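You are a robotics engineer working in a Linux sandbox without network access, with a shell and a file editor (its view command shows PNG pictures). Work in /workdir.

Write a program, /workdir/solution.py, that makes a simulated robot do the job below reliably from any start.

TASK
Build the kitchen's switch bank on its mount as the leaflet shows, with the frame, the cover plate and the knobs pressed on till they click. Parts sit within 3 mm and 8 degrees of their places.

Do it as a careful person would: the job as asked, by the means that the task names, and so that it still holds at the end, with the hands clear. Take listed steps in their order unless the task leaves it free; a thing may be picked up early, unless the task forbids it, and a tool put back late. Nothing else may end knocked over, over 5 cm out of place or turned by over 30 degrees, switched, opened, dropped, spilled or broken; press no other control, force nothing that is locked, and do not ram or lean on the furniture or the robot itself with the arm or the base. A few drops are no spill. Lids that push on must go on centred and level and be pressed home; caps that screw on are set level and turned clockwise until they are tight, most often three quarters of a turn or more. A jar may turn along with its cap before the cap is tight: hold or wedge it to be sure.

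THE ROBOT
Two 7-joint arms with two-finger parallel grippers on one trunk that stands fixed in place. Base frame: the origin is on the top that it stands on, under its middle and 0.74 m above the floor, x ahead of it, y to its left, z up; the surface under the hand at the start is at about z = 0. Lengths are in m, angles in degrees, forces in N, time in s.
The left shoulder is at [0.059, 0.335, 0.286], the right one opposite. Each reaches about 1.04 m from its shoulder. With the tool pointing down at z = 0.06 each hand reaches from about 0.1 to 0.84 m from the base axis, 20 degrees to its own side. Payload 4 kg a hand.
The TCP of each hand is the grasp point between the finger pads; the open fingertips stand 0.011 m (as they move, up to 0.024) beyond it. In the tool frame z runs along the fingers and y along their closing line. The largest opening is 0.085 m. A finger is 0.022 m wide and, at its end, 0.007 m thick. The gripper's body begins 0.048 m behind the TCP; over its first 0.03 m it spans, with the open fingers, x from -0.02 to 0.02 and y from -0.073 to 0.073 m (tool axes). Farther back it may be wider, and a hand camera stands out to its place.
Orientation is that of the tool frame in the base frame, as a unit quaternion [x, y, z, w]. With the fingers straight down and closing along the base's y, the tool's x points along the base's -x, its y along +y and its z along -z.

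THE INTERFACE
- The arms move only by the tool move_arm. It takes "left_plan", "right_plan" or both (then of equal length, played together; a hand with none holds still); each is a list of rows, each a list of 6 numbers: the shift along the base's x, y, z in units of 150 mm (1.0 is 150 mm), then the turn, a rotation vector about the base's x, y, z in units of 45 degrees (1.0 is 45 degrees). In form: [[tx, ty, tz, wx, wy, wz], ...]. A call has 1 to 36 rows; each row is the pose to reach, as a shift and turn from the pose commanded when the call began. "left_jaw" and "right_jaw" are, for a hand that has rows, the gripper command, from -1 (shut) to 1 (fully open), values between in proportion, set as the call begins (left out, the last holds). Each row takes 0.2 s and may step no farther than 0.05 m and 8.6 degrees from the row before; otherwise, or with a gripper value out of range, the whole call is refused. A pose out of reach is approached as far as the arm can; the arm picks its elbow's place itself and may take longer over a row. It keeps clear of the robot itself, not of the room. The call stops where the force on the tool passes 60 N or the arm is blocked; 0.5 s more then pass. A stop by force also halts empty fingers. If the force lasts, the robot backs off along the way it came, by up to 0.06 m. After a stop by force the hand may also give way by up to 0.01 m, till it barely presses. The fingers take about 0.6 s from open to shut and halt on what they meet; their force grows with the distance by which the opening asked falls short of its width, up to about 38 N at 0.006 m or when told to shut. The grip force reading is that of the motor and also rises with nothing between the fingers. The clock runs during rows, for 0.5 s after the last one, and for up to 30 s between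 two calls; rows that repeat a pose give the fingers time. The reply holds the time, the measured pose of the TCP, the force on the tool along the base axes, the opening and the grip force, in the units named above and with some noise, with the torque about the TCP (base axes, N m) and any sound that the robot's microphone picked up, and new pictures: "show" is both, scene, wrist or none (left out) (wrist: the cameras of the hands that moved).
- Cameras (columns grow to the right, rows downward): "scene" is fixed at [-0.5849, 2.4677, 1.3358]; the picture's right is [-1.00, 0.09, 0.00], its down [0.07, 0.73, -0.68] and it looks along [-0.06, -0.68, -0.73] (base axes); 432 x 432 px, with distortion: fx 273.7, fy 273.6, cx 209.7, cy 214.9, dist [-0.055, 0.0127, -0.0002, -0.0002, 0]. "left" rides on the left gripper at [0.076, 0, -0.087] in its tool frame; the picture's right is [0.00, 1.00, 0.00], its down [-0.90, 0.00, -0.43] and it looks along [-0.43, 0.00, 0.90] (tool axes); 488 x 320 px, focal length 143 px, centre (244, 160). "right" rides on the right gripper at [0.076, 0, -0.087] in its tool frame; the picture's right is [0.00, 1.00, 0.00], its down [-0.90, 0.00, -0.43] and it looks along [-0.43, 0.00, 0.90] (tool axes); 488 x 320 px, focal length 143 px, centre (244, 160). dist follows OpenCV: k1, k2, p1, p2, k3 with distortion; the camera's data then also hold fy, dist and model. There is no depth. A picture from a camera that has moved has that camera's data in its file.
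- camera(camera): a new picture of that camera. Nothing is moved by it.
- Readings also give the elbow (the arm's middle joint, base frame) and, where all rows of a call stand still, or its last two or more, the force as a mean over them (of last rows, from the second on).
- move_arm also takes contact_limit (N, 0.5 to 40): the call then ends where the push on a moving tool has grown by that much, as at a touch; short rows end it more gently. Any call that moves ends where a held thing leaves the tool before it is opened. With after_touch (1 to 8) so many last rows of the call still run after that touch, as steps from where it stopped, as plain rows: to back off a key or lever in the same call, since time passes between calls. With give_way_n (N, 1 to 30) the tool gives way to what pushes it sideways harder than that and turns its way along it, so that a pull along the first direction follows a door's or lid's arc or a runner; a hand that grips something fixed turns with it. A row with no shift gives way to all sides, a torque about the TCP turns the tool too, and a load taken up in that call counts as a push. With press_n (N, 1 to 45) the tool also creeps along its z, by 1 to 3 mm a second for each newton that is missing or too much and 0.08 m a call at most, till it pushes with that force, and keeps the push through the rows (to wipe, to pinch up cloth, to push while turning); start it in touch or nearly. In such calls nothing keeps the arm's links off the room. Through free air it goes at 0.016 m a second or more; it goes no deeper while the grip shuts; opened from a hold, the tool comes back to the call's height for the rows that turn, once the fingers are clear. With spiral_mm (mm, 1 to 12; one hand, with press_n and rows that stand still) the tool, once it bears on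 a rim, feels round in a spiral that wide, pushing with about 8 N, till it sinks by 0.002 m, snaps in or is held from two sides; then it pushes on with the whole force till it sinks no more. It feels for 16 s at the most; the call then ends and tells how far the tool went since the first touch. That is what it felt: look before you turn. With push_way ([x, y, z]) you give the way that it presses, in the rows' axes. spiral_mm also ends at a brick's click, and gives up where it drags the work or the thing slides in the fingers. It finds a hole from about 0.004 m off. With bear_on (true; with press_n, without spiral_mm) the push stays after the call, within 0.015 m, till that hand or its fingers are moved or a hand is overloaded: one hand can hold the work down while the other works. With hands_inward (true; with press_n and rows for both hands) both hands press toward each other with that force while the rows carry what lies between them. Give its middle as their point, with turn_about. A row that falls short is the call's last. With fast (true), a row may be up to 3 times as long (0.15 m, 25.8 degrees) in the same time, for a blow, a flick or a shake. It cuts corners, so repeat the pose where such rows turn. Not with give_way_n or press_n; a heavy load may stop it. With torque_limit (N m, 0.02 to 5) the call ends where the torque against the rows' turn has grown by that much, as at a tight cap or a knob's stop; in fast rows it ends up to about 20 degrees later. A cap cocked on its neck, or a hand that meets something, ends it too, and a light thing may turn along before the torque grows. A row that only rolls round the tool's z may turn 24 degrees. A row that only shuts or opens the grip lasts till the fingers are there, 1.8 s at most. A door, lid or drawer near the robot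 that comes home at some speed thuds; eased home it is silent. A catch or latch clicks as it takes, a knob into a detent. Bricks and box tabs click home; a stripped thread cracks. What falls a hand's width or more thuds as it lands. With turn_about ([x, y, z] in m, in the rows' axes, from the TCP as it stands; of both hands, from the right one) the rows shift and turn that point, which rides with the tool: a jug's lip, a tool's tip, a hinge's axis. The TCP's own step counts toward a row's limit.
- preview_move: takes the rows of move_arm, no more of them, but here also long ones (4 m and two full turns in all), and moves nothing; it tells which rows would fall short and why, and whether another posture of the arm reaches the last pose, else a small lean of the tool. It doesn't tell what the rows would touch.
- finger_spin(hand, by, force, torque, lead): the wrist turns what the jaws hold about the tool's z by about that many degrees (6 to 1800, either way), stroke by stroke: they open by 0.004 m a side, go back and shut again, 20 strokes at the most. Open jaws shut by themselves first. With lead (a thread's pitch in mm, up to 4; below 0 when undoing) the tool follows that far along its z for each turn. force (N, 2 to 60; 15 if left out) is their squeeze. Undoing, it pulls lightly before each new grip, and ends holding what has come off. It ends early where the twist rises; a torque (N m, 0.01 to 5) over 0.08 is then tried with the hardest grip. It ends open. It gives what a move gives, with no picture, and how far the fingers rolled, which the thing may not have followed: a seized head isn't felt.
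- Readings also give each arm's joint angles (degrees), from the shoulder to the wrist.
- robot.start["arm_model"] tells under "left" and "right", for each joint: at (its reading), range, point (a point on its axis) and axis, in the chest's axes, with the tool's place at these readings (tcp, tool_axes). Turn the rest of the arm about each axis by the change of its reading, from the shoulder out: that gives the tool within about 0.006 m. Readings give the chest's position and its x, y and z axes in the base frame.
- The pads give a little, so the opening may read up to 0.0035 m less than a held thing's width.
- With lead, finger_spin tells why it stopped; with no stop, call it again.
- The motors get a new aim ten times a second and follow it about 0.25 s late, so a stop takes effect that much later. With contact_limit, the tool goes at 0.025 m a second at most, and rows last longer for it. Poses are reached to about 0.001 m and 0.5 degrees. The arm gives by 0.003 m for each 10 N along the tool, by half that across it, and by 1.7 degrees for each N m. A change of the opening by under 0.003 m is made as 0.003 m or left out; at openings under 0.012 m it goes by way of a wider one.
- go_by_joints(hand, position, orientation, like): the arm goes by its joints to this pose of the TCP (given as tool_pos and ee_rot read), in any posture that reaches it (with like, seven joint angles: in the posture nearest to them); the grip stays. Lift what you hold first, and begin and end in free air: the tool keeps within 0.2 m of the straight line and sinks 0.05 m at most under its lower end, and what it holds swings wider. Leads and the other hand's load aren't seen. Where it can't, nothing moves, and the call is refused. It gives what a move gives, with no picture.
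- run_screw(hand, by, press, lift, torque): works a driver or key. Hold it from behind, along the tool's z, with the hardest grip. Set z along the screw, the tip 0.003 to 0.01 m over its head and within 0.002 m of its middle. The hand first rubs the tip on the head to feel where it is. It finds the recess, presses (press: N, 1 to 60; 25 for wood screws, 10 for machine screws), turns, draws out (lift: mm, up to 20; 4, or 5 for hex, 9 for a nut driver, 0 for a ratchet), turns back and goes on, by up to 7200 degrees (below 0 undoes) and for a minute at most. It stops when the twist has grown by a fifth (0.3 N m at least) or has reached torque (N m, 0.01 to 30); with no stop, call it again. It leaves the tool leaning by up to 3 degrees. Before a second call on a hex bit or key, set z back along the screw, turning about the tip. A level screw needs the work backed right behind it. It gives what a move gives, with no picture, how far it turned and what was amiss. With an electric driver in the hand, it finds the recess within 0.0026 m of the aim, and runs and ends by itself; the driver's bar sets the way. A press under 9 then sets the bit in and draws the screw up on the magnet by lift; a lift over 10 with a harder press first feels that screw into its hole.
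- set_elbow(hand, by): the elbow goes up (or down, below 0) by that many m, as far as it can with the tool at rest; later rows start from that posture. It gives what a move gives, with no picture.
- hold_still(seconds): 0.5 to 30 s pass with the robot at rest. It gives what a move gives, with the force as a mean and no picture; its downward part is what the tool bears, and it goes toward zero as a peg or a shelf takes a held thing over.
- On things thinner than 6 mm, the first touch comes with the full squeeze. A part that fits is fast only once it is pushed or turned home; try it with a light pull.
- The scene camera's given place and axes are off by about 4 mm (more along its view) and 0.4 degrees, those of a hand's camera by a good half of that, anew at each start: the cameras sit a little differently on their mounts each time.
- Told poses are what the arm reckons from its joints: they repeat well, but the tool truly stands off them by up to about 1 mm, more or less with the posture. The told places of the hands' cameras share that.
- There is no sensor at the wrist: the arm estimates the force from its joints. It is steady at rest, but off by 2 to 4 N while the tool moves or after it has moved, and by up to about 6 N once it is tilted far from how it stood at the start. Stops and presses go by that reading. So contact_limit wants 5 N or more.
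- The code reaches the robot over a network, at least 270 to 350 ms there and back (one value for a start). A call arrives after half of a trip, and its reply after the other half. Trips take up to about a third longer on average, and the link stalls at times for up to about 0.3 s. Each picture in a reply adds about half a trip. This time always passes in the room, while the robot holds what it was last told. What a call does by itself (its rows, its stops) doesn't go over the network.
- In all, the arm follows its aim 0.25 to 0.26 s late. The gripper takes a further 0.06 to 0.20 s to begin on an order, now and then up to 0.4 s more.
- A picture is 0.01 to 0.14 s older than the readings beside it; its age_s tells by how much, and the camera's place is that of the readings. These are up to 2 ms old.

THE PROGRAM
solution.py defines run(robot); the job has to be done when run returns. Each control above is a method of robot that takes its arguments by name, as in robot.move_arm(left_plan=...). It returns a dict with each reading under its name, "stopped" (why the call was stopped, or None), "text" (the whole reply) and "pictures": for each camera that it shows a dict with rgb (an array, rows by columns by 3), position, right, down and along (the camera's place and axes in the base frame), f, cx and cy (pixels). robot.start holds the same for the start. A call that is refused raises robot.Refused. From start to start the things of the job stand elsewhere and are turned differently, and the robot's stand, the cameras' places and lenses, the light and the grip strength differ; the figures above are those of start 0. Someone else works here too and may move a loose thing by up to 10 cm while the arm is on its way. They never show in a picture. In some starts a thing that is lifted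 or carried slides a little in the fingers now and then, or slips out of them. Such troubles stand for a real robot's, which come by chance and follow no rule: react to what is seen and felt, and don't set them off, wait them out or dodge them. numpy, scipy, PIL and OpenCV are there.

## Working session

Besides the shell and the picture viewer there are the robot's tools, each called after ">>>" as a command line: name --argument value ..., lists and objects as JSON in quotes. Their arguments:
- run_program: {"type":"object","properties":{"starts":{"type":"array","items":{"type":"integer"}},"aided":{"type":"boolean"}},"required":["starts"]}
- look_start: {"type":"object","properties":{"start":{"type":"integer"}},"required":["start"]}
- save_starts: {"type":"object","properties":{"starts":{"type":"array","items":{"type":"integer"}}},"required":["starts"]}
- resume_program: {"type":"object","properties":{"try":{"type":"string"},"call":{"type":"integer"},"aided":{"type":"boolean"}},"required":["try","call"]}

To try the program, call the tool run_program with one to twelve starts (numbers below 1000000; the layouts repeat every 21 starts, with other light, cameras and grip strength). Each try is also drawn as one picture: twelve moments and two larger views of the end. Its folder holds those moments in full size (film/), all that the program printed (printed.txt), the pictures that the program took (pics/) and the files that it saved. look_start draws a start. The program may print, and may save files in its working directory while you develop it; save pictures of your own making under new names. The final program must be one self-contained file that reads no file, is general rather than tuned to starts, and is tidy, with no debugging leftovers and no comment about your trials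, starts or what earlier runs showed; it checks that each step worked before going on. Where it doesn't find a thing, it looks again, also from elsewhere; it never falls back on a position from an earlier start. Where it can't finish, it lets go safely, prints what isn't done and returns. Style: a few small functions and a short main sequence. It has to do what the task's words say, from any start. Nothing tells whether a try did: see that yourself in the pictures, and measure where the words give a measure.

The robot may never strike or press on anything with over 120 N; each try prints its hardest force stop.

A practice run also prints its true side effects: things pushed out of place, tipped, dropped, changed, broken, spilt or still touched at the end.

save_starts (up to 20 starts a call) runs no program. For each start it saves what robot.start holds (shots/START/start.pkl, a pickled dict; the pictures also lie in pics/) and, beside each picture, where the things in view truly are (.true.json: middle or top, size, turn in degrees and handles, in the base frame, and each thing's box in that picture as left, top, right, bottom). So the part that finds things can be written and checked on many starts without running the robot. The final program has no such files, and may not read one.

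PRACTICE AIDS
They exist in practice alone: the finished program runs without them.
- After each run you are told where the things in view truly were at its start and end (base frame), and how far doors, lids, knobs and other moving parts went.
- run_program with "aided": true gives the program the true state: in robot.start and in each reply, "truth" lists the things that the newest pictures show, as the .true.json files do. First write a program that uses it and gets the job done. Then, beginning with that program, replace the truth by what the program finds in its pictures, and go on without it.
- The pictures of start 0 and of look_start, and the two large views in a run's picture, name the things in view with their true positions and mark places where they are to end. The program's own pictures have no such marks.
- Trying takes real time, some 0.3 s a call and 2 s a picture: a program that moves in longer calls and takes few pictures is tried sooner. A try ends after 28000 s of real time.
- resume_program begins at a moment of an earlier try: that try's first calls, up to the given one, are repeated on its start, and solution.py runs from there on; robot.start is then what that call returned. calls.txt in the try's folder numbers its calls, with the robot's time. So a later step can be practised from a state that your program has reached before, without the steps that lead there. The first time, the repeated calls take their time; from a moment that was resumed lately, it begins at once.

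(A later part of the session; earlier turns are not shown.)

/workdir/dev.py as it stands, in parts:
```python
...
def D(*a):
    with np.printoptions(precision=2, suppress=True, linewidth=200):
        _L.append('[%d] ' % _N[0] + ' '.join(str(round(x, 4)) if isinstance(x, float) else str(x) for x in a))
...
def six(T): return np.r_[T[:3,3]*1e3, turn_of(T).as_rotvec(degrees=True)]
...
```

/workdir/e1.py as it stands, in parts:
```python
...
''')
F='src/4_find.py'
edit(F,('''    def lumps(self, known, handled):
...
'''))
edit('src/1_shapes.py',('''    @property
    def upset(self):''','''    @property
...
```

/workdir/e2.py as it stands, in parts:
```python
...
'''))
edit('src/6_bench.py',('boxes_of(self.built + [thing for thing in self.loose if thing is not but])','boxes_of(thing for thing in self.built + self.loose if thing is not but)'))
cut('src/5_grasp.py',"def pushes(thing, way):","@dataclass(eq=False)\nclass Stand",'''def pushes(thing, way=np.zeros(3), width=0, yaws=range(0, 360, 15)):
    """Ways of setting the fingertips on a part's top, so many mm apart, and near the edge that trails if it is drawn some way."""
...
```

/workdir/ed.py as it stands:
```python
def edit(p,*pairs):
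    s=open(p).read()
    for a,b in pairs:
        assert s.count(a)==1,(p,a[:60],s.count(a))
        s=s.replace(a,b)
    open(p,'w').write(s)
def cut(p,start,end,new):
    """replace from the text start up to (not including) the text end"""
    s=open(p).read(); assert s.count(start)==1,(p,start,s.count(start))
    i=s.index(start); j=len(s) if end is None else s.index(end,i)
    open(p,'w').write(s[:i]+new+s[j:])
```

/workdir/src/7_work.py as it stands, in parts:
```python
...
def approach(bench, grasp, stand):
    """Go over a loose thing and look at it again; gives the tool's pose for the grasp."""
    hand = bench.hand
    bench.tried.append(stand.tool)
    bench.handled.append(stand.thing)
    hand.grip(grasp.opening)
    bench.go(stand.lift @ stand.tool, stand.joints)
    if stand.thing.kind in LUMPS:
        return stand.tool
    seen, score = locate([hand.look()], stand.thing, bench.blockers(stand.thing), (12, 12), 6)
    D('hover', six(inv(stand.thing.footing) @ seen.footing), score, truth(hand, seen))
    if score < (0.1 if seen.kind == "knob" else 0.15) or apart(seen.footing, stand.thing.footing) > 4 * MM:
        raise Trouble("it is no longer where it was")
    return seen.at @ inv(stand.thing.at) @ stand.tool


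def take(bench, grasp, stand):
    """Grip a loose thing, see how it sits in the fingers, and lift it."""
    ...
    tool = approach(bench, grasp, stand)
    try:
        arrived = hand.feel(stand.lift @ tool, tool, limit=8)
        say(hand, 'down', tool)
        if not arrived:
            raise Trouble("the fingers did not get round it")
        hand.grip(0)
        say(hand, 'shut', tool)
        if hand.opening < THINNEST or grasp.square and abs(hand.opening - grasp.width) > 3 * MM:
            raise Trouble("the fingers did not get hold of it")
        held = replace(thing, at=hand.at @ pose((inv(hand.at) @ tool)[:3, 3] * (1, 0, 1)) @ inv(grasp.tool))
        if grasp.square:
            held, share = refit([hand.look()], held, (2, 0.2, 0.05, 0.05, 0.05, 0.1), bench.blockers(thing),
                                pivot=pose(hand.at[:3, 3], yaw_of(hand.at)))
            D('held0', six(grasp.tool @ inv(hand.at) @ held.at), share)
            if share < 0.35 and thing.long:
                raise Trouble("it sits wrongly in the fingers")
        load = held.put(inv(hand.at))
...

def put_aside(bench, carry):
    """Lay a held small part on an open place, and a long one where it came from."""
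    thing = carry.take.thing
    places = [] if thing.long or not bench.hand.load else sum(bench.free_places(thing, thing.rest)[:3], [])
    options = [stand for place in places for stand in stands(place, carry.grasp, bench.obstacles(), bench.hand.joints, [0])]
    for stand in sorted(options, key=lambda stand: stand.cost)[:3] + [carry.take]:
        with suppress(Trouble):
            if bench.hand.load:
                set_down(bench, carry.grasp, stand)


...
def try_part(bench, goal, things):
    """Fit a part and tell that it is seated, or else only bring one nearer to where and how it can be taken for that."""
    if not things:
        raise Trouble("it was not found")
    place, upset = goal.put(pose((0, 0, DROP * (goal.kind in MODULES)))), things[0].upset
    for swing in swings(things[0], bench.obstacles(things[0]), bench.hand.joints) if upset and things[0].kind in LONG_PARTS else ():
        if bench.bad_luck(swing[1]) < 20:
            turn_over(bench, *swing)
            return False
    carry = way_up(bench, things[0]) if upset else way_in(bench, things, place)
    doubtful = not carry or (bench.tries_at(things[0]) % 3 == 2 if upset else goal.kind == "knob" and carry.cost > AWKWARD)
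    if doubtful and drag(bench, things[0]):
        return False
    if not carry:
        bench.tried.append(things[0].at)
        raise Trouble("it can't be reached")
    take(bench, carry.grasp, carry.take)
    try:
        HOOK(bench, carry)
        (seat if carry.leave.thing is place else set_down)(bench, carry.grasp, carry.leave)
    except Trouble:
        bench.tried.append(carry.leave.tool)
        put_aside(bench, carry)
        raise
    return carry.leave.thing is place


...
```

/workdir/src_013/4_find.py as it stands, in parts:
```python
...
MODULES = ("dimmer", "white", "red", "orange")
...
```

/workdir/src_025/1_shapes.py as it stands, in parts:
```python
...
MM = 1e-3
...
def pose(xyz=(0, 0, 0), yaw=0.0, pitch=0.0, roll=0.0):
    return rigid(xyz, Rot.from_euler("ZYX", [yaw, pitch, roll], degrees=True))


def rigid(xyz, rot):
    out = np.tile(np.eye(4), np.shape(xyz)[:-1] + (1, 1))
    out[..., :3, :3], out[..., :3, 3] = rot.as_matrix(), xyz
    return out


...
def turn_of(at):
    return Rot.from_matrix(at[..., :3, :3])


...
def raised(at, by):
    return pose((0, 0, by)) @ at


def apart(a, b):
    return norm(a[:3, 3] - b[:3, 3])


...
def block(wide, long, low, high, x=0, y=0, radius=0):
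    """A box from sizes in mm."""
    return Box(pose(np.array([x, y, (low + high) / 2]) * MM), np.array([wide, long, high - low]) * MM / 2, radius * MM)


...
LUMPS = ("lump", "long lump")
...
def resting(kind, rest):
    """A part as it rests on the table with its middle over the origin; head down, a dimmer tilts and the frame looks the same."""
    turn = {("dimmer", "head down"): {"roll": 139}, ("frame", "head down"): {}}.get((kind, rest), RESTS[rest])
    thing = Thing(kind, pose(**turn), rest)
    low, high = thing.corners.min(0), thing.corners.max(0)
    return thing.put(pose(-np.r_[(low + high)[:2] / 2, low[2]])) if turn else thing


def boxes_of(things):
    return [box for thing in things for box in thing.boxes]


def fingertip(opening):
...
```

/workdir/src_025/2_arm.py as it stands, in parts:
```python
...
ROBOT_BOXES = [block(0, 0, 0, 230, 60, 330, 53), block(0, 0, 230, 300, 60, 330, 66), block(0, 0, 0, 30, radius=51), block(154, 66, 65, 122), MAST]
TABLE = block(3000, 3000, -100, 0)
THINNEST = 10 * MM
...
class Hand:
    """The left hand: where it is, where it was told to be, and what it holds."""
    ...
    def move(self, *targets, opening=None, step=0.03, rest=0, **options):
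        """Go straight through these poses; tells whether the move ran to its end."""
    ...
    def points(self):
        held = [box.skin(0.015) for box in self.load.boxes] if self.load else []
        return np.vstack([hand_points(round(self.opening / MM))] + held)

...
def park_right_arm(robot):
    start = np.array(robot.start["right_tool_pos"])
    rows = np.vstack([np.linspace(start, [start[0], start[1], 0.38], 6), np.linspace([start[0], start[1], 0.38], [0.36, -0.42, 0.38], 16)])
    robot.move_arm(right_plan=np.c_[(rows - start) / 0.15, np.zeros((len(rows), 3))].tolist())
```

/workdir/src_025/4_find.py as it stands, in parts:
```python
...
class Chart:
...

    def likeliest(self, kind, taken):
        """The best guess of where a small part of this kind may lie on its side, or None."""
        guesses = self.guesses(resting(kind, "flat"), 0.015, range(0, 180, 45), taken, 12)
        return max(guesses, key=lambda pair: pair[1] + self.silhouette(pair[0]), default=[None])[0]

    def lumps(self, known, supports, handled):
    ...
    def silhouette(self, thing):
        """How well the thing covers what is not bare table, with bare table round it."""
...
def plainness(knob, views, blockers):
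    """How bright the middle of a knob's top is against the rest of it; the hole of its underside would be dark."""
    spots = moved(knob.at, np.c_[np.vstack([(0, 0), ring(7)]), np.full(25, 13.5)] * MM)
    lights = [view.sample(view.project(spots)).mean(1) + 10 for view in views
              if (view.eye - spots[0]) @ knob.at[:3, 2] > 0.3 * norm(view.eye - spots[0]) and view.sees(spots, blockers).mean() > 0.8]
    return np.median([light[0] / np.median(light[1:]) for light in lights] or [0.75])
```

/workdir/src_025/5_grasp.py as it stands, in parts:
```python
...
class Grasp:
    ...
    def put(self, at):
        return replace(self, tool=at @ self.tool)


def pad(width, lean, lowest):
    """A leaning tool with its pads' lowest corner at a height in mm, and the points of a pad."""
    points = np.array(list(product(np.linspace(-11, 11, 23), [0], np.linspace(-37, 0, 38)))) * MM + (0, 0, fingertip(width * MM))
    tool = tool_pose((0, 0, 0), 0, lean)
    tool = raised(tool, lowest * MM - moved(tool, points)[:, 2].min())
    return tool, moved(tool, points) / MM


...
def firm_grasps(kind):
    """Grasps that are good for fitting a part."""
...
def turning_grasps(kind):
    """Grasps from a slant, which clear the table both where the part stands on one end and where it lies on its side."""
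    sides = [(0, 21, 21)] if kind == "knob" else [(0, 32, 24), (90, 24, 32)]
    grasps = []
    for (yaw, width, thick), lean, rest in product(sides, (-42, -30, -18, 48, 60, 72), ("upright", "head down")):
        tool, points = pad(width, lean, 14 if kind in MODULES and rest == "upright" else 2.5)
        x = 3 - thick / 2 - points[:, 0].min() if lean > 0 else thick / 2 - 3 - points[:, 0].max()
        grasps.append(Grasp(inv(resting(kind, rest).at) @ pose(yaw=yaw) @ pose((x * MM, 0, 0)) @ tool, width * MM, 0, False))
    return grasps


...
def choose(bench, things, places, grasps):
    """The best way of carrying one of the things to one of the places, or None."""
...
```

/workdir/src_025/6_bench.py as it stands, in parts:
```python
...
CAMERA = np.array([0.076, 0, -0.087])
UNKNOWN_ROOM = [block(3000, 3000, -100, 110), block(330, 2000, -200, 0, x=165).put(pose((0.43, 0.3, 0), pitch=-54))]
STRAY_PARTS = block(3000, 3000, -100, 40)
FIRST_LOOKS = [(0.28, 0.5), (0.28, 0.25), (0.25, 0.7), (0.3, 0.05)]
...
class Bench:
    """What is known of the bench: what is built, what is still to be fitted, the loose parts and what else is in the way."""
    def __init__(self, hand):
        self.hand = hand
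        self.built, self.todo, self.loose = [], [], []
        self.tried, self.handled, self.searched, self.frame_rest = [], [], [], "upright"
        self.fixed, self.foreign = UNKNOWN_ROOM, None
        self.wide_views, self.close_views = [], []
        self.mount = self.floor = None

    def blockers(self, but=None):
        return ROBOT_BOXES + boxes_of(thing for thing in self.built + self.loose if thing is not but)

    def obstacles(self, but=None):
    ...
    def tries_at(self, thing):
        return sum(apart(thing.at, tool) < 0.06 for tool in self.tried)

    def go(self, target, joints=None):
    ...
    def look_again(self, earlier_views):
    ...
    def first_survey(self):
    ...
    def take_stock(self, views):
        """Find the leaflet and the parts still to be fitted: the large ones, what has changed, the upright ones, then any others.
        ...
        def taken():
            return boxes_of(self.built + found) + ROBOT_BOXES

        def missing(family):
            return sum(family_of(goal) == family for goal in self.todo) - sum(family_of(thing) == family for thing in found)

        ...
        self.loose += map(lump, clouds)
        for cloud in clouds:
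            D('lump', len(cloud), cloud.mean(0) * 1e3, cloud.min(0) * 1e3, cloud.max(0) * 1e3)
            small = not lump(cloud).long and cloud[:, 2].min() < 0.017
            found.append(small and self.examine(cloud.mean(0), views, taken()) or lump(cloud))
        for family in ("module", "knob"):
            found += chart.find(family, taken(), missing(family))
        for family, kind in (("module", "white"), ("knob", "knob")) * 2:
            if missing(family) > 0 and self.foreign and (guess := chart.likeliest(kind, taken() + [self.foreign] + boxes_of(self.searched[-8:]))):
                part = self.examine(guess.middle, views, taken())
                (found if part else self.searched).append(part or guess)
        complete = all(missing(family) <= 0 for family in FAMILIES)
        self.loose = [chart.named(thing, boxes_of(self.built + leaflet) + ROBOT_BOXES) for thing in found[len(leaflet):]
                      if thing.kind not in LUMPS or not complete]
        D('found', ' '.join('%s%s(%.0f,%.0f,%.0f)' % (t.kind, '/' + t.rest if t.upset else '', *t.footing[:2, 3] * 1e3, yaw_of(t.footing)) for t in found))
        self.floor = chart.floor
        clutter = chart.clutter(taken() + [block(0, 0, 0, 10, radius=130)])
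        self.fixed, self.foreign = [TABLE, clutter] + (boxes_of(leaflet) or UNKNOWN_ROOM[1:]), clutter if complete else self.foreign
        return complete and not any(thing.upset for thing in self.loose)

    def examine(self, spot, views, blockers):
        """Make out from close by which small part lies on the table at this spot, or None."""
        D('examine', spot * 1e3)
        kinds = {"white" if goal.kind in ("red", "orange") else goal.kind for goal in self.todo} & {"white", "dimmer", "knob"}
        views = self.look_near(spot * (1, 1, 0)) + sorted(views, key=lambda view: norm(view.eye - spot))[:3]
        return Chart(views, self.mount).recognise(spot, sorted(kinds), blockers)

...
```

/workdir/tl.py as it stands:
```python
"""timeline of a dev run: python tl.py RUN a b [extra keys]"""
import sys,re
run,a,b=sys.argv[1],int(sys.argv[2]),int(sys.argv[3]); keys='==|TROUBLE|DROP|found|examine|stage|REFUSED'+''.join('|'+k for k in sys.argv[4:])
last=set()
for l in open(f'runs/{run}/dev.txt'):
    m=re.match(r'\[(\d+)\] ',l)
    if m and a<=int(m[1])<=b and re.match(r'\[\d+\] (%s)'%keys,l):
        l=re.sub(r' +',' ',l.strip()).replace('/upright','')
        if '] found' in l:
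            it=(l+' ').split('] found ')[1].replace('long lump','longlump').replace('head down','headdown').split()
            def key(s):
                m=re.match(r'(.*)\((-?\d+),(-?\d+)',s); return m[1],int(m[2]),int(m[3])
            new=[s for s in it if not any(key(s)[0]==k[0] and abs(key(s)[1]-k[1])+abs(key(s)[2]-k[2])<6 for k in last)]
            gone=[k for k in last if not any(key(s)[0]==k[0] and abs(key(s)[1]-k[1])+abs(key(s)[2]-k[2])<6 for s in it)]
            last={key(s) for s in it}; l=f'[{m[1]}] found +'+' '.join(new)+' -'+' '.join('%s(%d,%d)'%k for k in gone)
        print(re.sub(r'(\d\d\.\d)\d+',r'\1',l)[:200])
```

```bash
cd /workdir && cp -r src src_026 && python - <<'E'
from ed import *
edit('src/4_find.py',
 ('''    """How bright the middle of a knob's top is against the rest of it; the hole of its underside would be dark."""''',
  '''    """How like the rest of a knob's top its middle looks; the hole of its underside would be dark or glint."""'''),
 ('''    return np.median([light[0] / np.median(light[1:]) for light in lights] or [0.75])''',
  '''    return np.median([-abs(np.log(light[0] / np.median(light[1:]))) for light in lights] or [-0.3])'''),
 ('''    def likeliest(self, kind, taken):
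        """The best guess of where a small part of this kind may lie on its side, or None."""
        guesses = self.guesses(resting(kind, "flat"), 0.015, range(0, 180, 45), taken, 12)
        return max(guesses, key=lambda pair: pair[1] + self.silhouette(pair[0]), default=[None])[0]
''','''    def likeliest(self, kind, taken, sources):
        """The best guess of where a small part of this kind may lie on its side, having come from near one of the sources, or None."""
        def merit(pair):
            return pair[1] + self.silhouette(pair[0]) - (min(apart(pair[0].at, source.at) for source in sources) / 0.3) ** 2

        return max(self.guesses(resting(kind, "flat"), 0.015, range(0, 180, 45), taken, 16), key=merit, default=[None])[0]
'''))
edit('src/5_grasp.py',
 ('''        tool, points = pad(width, lean, 14 if kind in MODULES and rest == "upright" else 2.5)
        x = 3 - thick / 2 - points[:, 0].min() if lean > 0 else thick / 2 - 3 - points[:, 0].max()
''','''        tool, points = pad(width, lean, 14 if kind in MODULES and rest == "upright" else clear)
        x = clear - thick / 2 - points[:, 0].min() if lean > 0 else thick / 2 - clear - points[:, 0].max()
'''),
 ('''    sides = [(0, 21, 21)] if kind == "knob" else [(0, 32, 24), (90, 24, 32)]
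''','''    sides, clear = ([(0, 21, 21)], 1.2) if kind == "knob" else ([(0, 32, 24), (90, 24, 32)], 2.8)
'''))
edit('src/6_bench.py',
 ('''UNKNOWN_ROOM = [block(3000, 3000, -100, 110), block(330, 2000, -200, 0, x=165).put(pose((0.43, 0.3, 0), pitch=-54))]
''','''LEAFLET_ROW = block(330, 2000, -200, 0, x=165).put(pose((0.43, 0.3, 0), pitch=-54))
ARM_BASE = block(0, 0, 0, 100, 60, 330, 60)
'''),
 ('''self.fixed, self.foreign = UNKNOWN_ROOM, None''','''self.fixed, self.foreign = [block(3000, 3000, -100, 110), LEAFLET_ROW], None'''),
 ('''    def blockers(self, but=None):
        return ROBOT_BOXES + boxes_of(thing for thing in self.built + self.loose if thing is not but)
''','''    def standing(self):
        """The boxes of the robot and of what is built, with the frame's windows closed."""
        return ROBOT_BOXES + boxes_of(self.built) + [block(48, 244, 0, 8).put(thing.at) for thing in self.built if thing.kind == "frame"]

    def blockers(self, but=None):
        return ROBOT_BOXES + boxes_of(thing for thing in self.built + self.loose if thing is not but)
'''),
 ('''        self.fixed, self.foreign = [TABLE, clutter] + (boxes_of(leaflet) or UNKNOWN_ROOM[1:]), clutter if complete else self.foreign
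''','''        row = LEAFLET_ROW.put(pose((0, self.mount[1, 3] - 1.72, 0))) if leaflet else LEAFLET_ROW
        self.fixed, self.foreign = [TABLE, clutter, row] + boxes_of(leaflet), clutter if complete else self.foreign
'''))
E
grep -n "UNKNOWN_ROOM\|\.obstacles(\|blockers(" src/*.py | cut -c1-170
```

```text
src/5_grasp.py:161:    best, round_places = None, bench.obstacles(things[0] if len(things) == 1 else None)
src/5_grasp.py:166:            for take in stands(thing, grasp, bench.obstacles(thing), leave.joints):
src/6_bench.py:40:    def blockers(self, but=None):
src/6_bench.py:44:        return self.fixed + self.blockers(but)
src/6_bench.py:54:        self.hand.travel(target, self.obstacles() + [STRAY_PARTS], joints)
src/6_bench.py:64:            if joints is not None and gaps([tool], self.hand.points(), self.obstacles() + [STRAY_PARTS]).min() > 0.015:
src/6_bench.py:154:        obstacles = [box for box in self.obstacles(None if thing.kind == "lump" else thing) if box is not TABLE]
src/7_work.py:19:    seen, score = locate([hand.look()], stand.thing, bench.blockers(stand.thing), (12, 12), 6)
src/7_work.py:42:            held, share = refit([hand.look()], held, (2, 0.2, 0.05, 0.05, 0.05, 0.1), bench.blockers(thing),
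src/7_work.py:76:    options = [stand for place in places for stand in stands(place, carry.grasp, bench.obstacles(), bench.hand.joints, [0])]
src/7_work.py:154:    obstacles = bench.obstacles(thing)
src/7_work.py:187:    hand, obstacles, shifts = bench.hand, bench.obstacles(thing), []
src/7_work.py:226:             for grasp in grasps for stand in stands(thing, grasp, bench.obstacles(thing), bench.hand.joints)[:1]}
src/7_work.py:237:    obstacles, near = bench.obstacles(thing), bench.hand.joints
src/7_work.py:272:    for swing in swings(things[0], bench.obstacles(things[0]), bench.hand.joints) if upset and things[0].kind in LONG_PARTS else ():
```

```bash
cd /workdir && python - <<'E'
from ed import *
edit('src/6_bench.py',
 ('''    def standing(self):
        """The boxes of the robot and of what is built, with the frame's windows closed."""
        return ROBOT_BOXES + boxes_of(self.built) + [block(48, 244, 0, 8).put(thing.at) for thing in self.built if thing.kind == "frame"]

''',''),
 ('''            if missing(family) > 0 and self.foreign and (guess := chart.likeliest(kind, taken() + [self.foreign] + boxes_of(self.searched[-8:]))):
                part = self.examine(guess.middle, views, taken())
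''','''            ruled_out = taken() + self.fixed[2:] + [self.foreign, ARM_BASE] + boxes_of(self.searched[-8:])
            if missing(family) > 0 and self.foreign and (guess := chart.likeliest(kind, ruled_out, self.handled + self.todo[:1])):
                part = self.examine(guess.middle, views, taken())
'''))
edit('src/1_shapes.py',
 ('''def boxes_of(things):
    return [box for thing in things for box in thing.boxes]
''','''def boxes_of(things):
    """The room that things take up, with the frame's windows closed."""
    return [box for thing in things for box in ([block(48, 244, 0, 8).put(thing.at)] if thing.kind == "frame" else thing.boxes)]
'''))
edit('src/7_work.py',
 ('''    if stand.thing.kind in LUMPS:
        return stand.tool
''','''    if stand.thing.kind in LUMPS or (stand.thing.kind, stand.thing.rest) == ("knob", "flat"):
        return stand.tool
'''),
 ('''        if hand.opening < THINNEST or grasp.square and abs(hand.opening - grasp.width) > 3 * MM:
''','''        if not THINNEST < hand.opening < grasp.width + 12 * MM or grasp.square and abs(hand.opening - grasp.width) > 3 * MM:
'''),
 ('''        put_aside(bench, carry)
        raise
    return carry.leave.thing is place
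''','''        put_aside(bench, carry)
        raise
    if things[0].rest == "head down" != carry.leave.thing.rest and upset:
        bench.loose.append(carry.leave.thing)
        return try_part(bench, goal, [carry.leave.thing])
    return carry.leave.thing is place
'''))
E
sed -n '/^def way_up/,/^def way_in/p' src/7_work.py | head -5; cat t_ways2.py | head -40
```

```text
def way_up(bench, thing):
    """A way of turning an upset small part a quarter turn toward upright, or else of moving a part to where it can be turned. Or None."""
    obstacles, near = bench.obstacles(thing), bench.hand.joints

    def turnable(places):
import pickle,numpy as np
np.set_printoptions(precision=2,suppress=True,linewidth=240)
rows=pickle.load(open('/workdir/ways.pk','rb'))
for name,f in (('up',lambda t:t<20),('flat',lambda t:60<t<120),('down',lambda t:t>160)):
    R=[r for r in rows if r[2]=='knob' and f(r[3]) and 'knob/flat' in r[5]]
    print('knob',name,len(R),'diff',np.sort([r[5]['knob/upright']-r[5]['knob/flat'] for r in R])[[0,-1]],'vs module',np.sort([max(r[5]['knob/upright'],r[5]['knob/flat'])-max([v for k,v in r[5].items() if 'knob' not in k]+[0]) for r in R])[:4],'min',np.sort([max(r[5].values()) for r in R])[:6])
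print('nothing',[(r[0][4:],r[1],max(r[5],key=r[5].get),max(r[5].values())) for r in rows if r[2] is None and max(r[5].values())>.34])
bad=0
for r in rows:
    if r[2] and r[2]!='knob':
        best=max(r[5],key=r[5].get); kind='dimmer' if r[2]=='dimmer' else 'white'
        rest='upright' if r[3]<20 else 'head down' if r[3]>125 else 'flat' if r[4]<.0135 else 'edgeways'
        if best!=kind+'/'+rest or r[5][best]<.4: print(r[0],r[1],r[2],r[3],r[4],best,r[5][best],r[5].get(kind+'/'+rest),round(r[6]*1e3)); bad+=1
print(bad,'of',sum(bool(r[2] and r[2]!='knob') for r in rows))
```

```bash
cd /workdir && python - <<'E'
from ed import *
edit('src/7_work.py',('''"head down" != carry.leave.thing.rest and upset:''','''"head down" != carry.leave.thing.rest:'''))
E
cat > exp_knob.py <<'E'

def _run(robot):
    """practice only: drop knobs and stand them up again"""
    bench = Bench(Hand(robot)); park_right_arm(robot); bench.first_survey(); hand = bench.hand
    dice = np.random.default_rng(int(abs(bench.loose[0].at[1, 3]) * 1e5)); goal = bench.todo[-1]
    def stock():
        close, wide = bench.look_again(bench.close_views), bench.look_again(bench.wide_views)
        if bench.take_stock(close + wide): bench.close_views, bench.wide_views = close, wide; return True
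    for n in range(4):
        bench.tried, bench.handled, bench.searched = [], [], []
        carry = choose(bench, [t for t in bench.loose if t.kind == 'knob' and not t.upset], [goal], firm_grasps('knob'))
        take(bench, carry.grasp, carry.take)
        tip = Rot.from_rotvec(np.r_[dice.normal(0, 16, 2), 0], degrees=True)
        hand.move(rigid(hand.at[:3, 3] + (0, 0, 0.01), tip * turn_of(hand.at)))
        hand.move(pose(np.r_[dice.normal(0, 0.01, 2), 0.005]) @ hand.at, step=0.01, opening=0.05)
        hand.load = None; hand.move(raised(hand.at, 0.04)); D('DROP', six(hand.at)[:3])
        for attempt in range(8):
            if stock(): D('== UPRIGHT after', attempt); break
            try: try_part(bench, goal, [t for t in bench.loose if t.upset][:1])
            except Trouble as why: D('TROUBLE', why)
        else: return
E
./mk.sh exp_knob.py
```

```text
(no output)
```

>>> run_program --starts '[12,6,11]' --aided true

```text
start 12: the program crashed; ended at 120 s after 35 calls; force stops 0; side effects: none; picture: runs/027_start12/film.png
truly, at the start (base frame, m): dimmer module middle [0.123, 0.55, 0.022], turned -121.0 degrees; dimmer module middle [0.309, 0.772, 0.022], turned 108.0 degrees; dimmer module middle [0.479, 0.794, 0.022], turned 13.0 degrees; dimmer module middle [0.41, 0.796, 0.022], turned -30.0 degrees; white switch middle [0.371, 0.723, 0.019], turned -17.0 degrees; white switch middle [0.355, 0.83, 0.019], turned -119.0 degrees; red switch middle [0.421, 0.735, 0.019], turned -100.0 degrees; orange indicator middle [0.126, 0.801, 0.019], turned 96.0 degrees; grid frame middle [0.357, 0.496, 0.004], turned -93.0 degrees; cover plate middle [0.45, 0.482, 0.01], turned -84.0 degrees; dimmer knob middle [0.181,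 0.223, 0.007], turned -107.0 degrees; dimmer knob middle [0.316, 0.334, 0.007], turned -162.0 degrees; dimmer knob middle [0.385, 0.308, 0.007], turned 11.0 degrees; dimmer knob middle [0.271, 0.271, 0.007], turned 128.0 degrees; wing nut middle [0.385, 0.075, 0.01], turned -90.0 degrees; wing nut middle [0.385, 0.145, 0.01], turned -90.0 degrees
truly, at the end (base frame, m): grid frame middle [0.357, 0.496, 0.004], turned -93.0 degrees; cover plate middle [0.45, 0.482, 0.01], turned -84.0 degrees; dimmer knob middle [0.181, 0.223, 0.007], turned -107.0 degrees; dimmer knob middle [0.316, 0.334, 0.007], turned -162.0 degrees; dimmer knob middle [0.44, 0.291, 0.007], turned 51.0 degrees; dimmer knob middle [0.271, 0.271, 0.007], turned 128.0 degrees; wing nut middle [0.385, 0.145, 0.01], turned -90.0 degrees; blue dentil mould middle [0.265, 0.157, 0.01], turned 0.0 degrees; wing nut middle [0.385, 0.075, 0.01], turned -90.0 degrees; pink bead mould middle [0.265, 0.077, 0.01], turned 0.0 degrees; switch leaflet middle [0.611, 0.489, 0.133], turned -89.0 degrees; clamp block middle [0.426, -0.357, 0.027], turned 0.0 degrees; end board middle [0.28, -0.346, 0.028], turned 0.0 degrees; clamp block middle [0.426, -0.295, 0.027], turned 0.0 degrees; end board middle [0.28, -0.304, 0.028], turned 0.0 degrees; long board middle [0.417, -0.115, 0.031], turned -90.0 degrees
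Traceback (most recent call last):
  File "solution.py", line 1566, in run
    _run(Spy())
    ~~~~^^^^^^^
  File "solution.py", line 1598, in _run
    take(bench, carry.grasp, carry.take)
    ~~~~^^^^^^^^^^^^^^^^^^^^^^^^^^^^^^^^
  File "solution.py", line 1252, in take
    raise Trouble("the fingers did not get hold of it")
<run_path>.Trouble: the fingers did not get hold of it

start 6: the program ran to its end; ended at 1615 s after 427 calls; force stops 0; side effects: none; picture: runs/027_start6/film.png
truly, at the start (base frame, m): dimmer module middle [0.324, 0.789, 0.022], turned 90.0 degrees; dimmer module middle [0.436, 0.832, 0.022], turned 70.0 degrees; dimmer module middle [0.387, 0.699, 0.022], turned 139.0 degrees; dimmer module middle [0.325, 0.63, 0.022], turned -174.0 degrees; white switch middle [0.396, 0.753, 0.019], turned 86.0 degrees; white switch middle [0.189, 0.713, 0.019], turned 56.0 degrees; red switch middle [0.071, 0.598, 0.019], turned -138.0 degrees; orange indicator middle [0.462, 0.621, 0.019], turned 165.0 degrees; grid frame middle [0.386, 0.517, 0.004], turned -91.0 degrees; cover plate middle [0.464, 0.459, 0.01], turned -92.0 degrees; dimmer knob middle [0.163, 0.389, 0.007], turned -49.0 degrees; dimmer knob middle [0.308, 0.276, 0.007], turned -123.0 degrees; dimmer knob middle [0.269, 0.328, 0.007], turned -153.0 degrees; dimmer knob middle [0.147, 0.64, 0.007], turned -88.0 degrees; wing nut middle [0.385, 0.075, 0.01], turned -90.0 degrees; long board middle [0.417, -0.115, 0.031], turned -90.0 degrees
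truly, at the end (base frame, m): dimmer module middle [0.324, 0.789, 0.022], turned 90.0 degrees; dimmer module middle [0.436, 0.832, 0.022], turned 70.0 degrees; dimmer module middle [0.325, 0.63, 0.022], turned -174.0 degrees; white switch middle [0.396, 0.753, 0.019], turned 86.0 degrees; white switch middle [0.189, 0.713, 0.019], turned 56.0 degrees; red switch middle [0.071, 0.598, 0.019], turned -138.0 degrees; orange indicator middle [0.462, 0.621, 0.019], turned 165.0 degrees; grid frame middle [0.386, 0.517, 0.004], turned -91.0 degrees; cover plate middle [0.464, 0.459, 0.01], turned -92.0 degrees; dimmer knob middle [0.163, 0.389, 0.007], turned -49.0 degrees; dimmer knob middle [0.308, 0.276, 0.007], turned -123.0 degrees; dimmer knob middle [0.143, 0.716, 0.007], turned 76.0 degrees; clamp block middle [0.426, -0.357, 0.027], turned 0.0 degrees; end board middle [0.28, -0.346, 0.028], turned 0.0 degrees; clamp block middle [0.426, -0.295, 0.027], turned 0.0 degrees; end board middle [0.28, -0.304, 0.028], turned 0.0 degrees

start 11: the program ran to its end; ended at 532 s after 169 calls; force stops 0; side effects: none; picture: runs/027_start11/film.png
truly, at the start (base frame, m): dimmer module middle [0.168, 0.551, 0.022], turned 114.0 degrees; dimmer module middle [0.371, 0.499, 0.022], turned 58.0 degrees; dimmer module middle [0.318, 0.623, 0.022], turned 156.0 degrees; white switch middle [0.271, 0.52, 0.019], turned -105.0 degrees; white switch middle [0.11, 0.514, 0.019], turned 144.0 degrees; red switch middle [0.403, 0.58, 0.019], turned 126.0 degrees; orange indicator middle [0.45, 0.357, 0.019], turned -3.0 degrees; grid frame middle [0.321, 0.291, 0.004], turned 92.0 degrees; cover plate middle [0.397, 0.337, 0.01], turned -90.0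 degrees; dimmer knob middle [0.235, 0.098, 0.007], turned -133.0 degrees; dimmer knob middle [0.271, 0.468, 0.007], turned 5.0 degrees; dimmer knob middle [0.375, 0.123, 0.007], turned 95.0 degrees; wing nut middle [0.335, -0.055, 0.01], turned -90.0 degrees; wing nut middle [0.335, -0.125, 0.01], turned -90.0 degrees; blue dentil mould middle [0.215, -0.043, 0.01], turned 0.0 degrees; pink bead mould middle [0.215, -0.123, 0.01], turned 0.0 degrees
truly, at the end (base frame, m): dimmer module middle [0.371, 0.499, 0.022], turned 58.0 degrees; dimmer module middle [0.318, 0.623, 0.022], turned 156.0 degrees; dimmer module middle [0.132, 0.24, 0.022], turned -79.0 degrees; white switch middle [0.271, 0.52, 0.019], turned -105.0 degrees; white switch middle [0.11, 0.514, 0.019], turned 144.0 degrees; red switch middle [0.403, 0.58, 0.019], turned 126.0 degrees; orange indicator middle [0.45, 0.357, 0.019], turned -3.0 degrees; grid frame middle [0.321, 0.291, 0.004], turned 92.0 degrees; cover plate middle [0.397, 0.337, 0.01], turned -90.0 degrees; dimmer knob middle [0.118, 0.148, 0.007], turned -90.0 degrees; dimmer knob middle [0.235, 0.098, 0.007], turned -133.0 degrees; dimmer knob middle [0.386, 0.128, 0.007], turned 92.0 degrees; blue dentil mould middle [0.215, -0.043, 0.01], turned 0.0 degrees; wing nut middle [0.335, -0.055, 0.01], turned -90.0 degrees; pink bead mould middle [0.215, -0.123, 0.01], turned 0.0 degrees; clamp block middle [0.376, -0.495, 0.027], turned 0.0 degrees
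```

```bash
cd /workdir; tail -8 runs/027_start12/dev.txt | tr -s ' ' | cut -c1-200; for s in 6 11; do python tl.py 027_start$s 30 1500 hover shut plain | cut -c1-150 | head -70; done
```

```text
[28] module [2.04 1.99 1.97 1.91 1.8 1.74 1.73 1.69 0.95 0.94 0.88 0.59 0.5 ]
[28] knob [2.41 2.34 2.33 2.13]
[28] found leaflet(515,484,1) cover(450,481,6) frame(356,496,-3) white(370,723,162) orange(126,800,98) red(420,735,80) white(355,829,62) dimmer(409,796,150) dimmer(479,793,13) dimmer(308,771,-73) dimm
[28] == knob upright [384.71 308.03 -0. -0. 0. 0. ] width 0.021 lean 12.0 cost 3.0787
[31] hover [-0.02 0.2 -0. 0. 0. 0. ] 0.4691 [([0.385, 0.308, 0.007], 11.0, 0)]
[32] down tcp [385.6 304.8 28.4] F [0.0, -0.4, 1.0] w 0.0352 off [ 0.1 -0.3 -0.2] 
[33] shut tcp [385.5 304.8 28.6] F [-0.1, -0.3, 0.9] w 0.0 off [-0. -0.3 0. ] 
[35] real time 69
[32] hover [-2.18 0.16 -0. -0. 0. 0. ] 0.4468 [([0.147, 0.64, 0.007], -88.0, 0)]
[34] shut tcp [147.4 642.9 28.6] F [-0.2, 0.6, -1.3] w 0.0209 off [0.1 0.2 0. ]
[40] DROP [170.1 643.6 140.1]
[65] examine [174.9 643.6 13. ]
[75] plain -0.00822398 -0.3
[75] found +leaflet(527,541,1) cover(463,460,-2) frame(386,519,-1) knob(175,643,0) white(188,714,56) white(395,755,86) orange(461,623,-15) red(71,599,
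[75] == UPRIGHT after 0
[75] == knob upright [174.8 643.2 -0. 0. -0. 0. ] width 0.021 lean 12.0 cost 3.0381
[79] hover [ 0.72 -0.77 -0. -0. -0. -0. ] 0.3935 [([0.176, 0.642, 0.007], -104.0, 0)]
[81] shut tcp [173.1 643.9 28.3] F [-0.9, -0.1, -1.2] w 0.0209 off [ 0.3 -0.2 -0.3]
[87] DROP [156.4 654.8 137. ]
[111] examine [174.7 608.4 15. ]
[118] plain -0.8371014 -0.3
[118] found +knob/headdown(173,609,180) -knob(175,643)
[118] stage flat [130.7 657.4 0. -0. -0. -45. ] lean -45.0
[118] == knob head down [172.8 608.5 0. 0. 0. 180. ] width 0.021 lean 48.0 cost 8.2127
[124] hover [-0.19 0.57 0. 0. 0. -0. ] 0.5776 [([0.174, 0.608, 0.007], 102.0, 180)]
[126] shut tcp [164.9 621.8 25.4] F [-0.6, -0.9, 1.2] w 0.0209 off [-0.1 -0.1 -0.2]
[129] REFUSED go_by_joints it found no way there; nothing moved
[142] stage upright [130.7 657.4 0. 0. 0. 0. ] lean 60.0
[142] == drag knob [130.7 657.4 0. -0. -0. -45. ] [0.03 0. ] lean 12.0 -165.0
[174] examine [140.9 670.8 17.8]
[184] plain -0.45821357 -0.008501565
[184] found +knob/flat(140,669,-48) -knob/headdown(173,609)
[184] stage upright [130.7 657.4 0. 0. 0. 0. ] lean 60.0
[184] == drag knob [139.5 669.1 -0. -0. -0. -48.0] [-0.01 0.07] lean 12.0 -33.0
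[214] examine [140.3 670.7 17.4]
[224] plain -0.41942227 -0.04015336
[224] found + -
[224] stage upright [ 130.7 657.4 0. -0. -0. -135. ] lean 60.0
[224] == knob flat [139.4 668.8 -0. -0. -0. -47.4] width 0.021 lean -26.9 cost 6.8704
[230] shut tcp [149.7 657.4 27.7] F [-0.5, 2.5, -1.4] w 0.0209 off [-0.1 -0.2 -0.4]
[263] examine [130.5 660.2 11.7]
[273] plain -0.007823944 -0.3
[273] found +knob(130,659,0) -knob/flat(139,669)
[273] == UPRIGHT after 3
[273] == knob upright [130.2 658.9 -0. 0. -0. 0. ] width 0.021 lean 18.0 cost 2.8848
[276] hover [-0.35 0.29 -0. 0. -0. 0. ] 0.2723 [([0.131, 0.658, 0.007], 73.0, 0)]
[278] shut tcp [126.6 662.8 29.2] F [0.8, 0.7, -1.0] w 0.0209 off [0. 0.3 0.2]
[284] DROP [129.8 664.8 138.7]
[308] examine [142.5 665.5 12.5]
[318] plain -0.0067054457 -0.3
[318] found +knob(142,665,0) -knob(130,659)
[318] == UPRIGHT after 0
[318] == knob upright [142.4 665.4 0. 0. -0. 0. ] width 0.021 lean 18.0 cost 2.8684
[321] hover [ 1.32 -0.14 -0. 0. 0. -0. ] 0.3624 [([0.143, 0.664, 0.007], 80.0, 0)]
[323] shut tcp [140.8 668.9 29.3] F [0.8, -0.2, -0.7] w 0.0209 off [0.3 0.3 0.3]
[329] DROP [161.2 657.1 140.1]
[353] examine [162.2 641.3 13.0]
[363] plain -0.010027455 -0.3
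[363] examine [106.7 377.4 10.0]
[371] examine [-67.2 787.4 10.0]
[385] found +lump(162,641,0) -knob(142,665)
[385] stage upright [ 82.7 681.4 0. 0. 0. 0. ] lean 12.0
[385] == lump upright [162.2 641.3 0. 0. 0. 0. ] width 0.036 lean 12.0 cost 1.5142
[390] shut tcp [160.7 643.4 27.4] F [-0.9, -1.1, 0.6] w 0.0 off [ 0.5 0. -0. ]
[392] TROUBLE the fingers did not get hold of it
[416] examine [142.5 717.4 11.1]
[426] plain -0.012842419 -0.3
[426] found +knob(143,717,0) -lump(162,641)
[426] == UPRIGHT after 1
[31] shut tcp [378.9 127.2 28.9] F [-3.1, 0.9, 0.1] w 0.0209 off [-0.3 0.3 -0.1]
[37] DROP [364.8 142.2 138.9]
[61] found +leaflet(479,341,0) cover(397,338,0) frame(322,292,2) red(403,580,126) white(272,520,-105) orange(450,358,-3) white(110,514,144) dimmer(168
[61] == UPRIGHT after 0
[61] == knob upright [372.6 122.3 -0. -0. 0. 0. ] width 0.021 lean 24.0 cost 3.365
[65] hover [-0.27 0.23 -0. -0. 0. 0. ] 0.4682 [([0.373, 0.121, 0.007], 89.0, 0)]
[67] shut tcp [377.7 126.1 29.2] F [-1.4, 0.1, 2.8] w 0.0209 off [0.1 0.6 0. ]
[73] DROP [394.3 138. 140.4]
[97] found +knob(370,119,0) -knob(373,122)
[97] == UPRIGHT after 0
[97] == knob upright [370.4 119.1 -0. 0. -0. 0. ] width 0.021 lean 24.0 cost 3.3684
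[101] hover [-0.24 0.25 -0. -0. 0. 0. ] 0.4449 [([0.37, 0.118, 0.007], 86.0, 0)]
[103] shut tcp [375.4 122.4 29. ] F [-1.5, 0.4, 1.5] w 0.0209 off [ 0. -0. -0.2]
[109] DROP [369.2 95.8 139.1]
[133] found +knob(366,113,0) -knob(370,119)
[133] == UPRIGHT after 0
[133] == knob upright [366.3 113.4 -0. 0. -0. 0. ] width 0.021 lean 24.0 cost 3.3749
[137] hover [-0.09 0.56 -0. -0. 0. 0. ] 0.4617 [([0.366, 0.113, 0.007], 90.0, 0)]
[139] shut tcp [371.5 116.9 29.4] F [-1.4, 0.4, 1.4] w 0.0209 off [-0. -0.2 0.2]
[145] DROP [376.6 113.3 140.1]
[169] found +knob(386,129,-0) -knob(366,113)
[169] == UPRIGHT after 0
```

```bash
cd /workdir && python - <<'E'
from ed import *
edit('src/6_bench.py',('''        return sum(apart(thing.at, tool) < 0.06 for tool in self.tried)
''','''        return sum(apart(thing.at, other.at) < 0.03 and thing.rest == other.rest for other in self.handled)
'''))
edit('src/7_work.py',('''        bench.tried.append(things[0].at)
''','''        bench.handled.append(things[0])
'''))
E
./mk.sh
```

```text
(no output)
```

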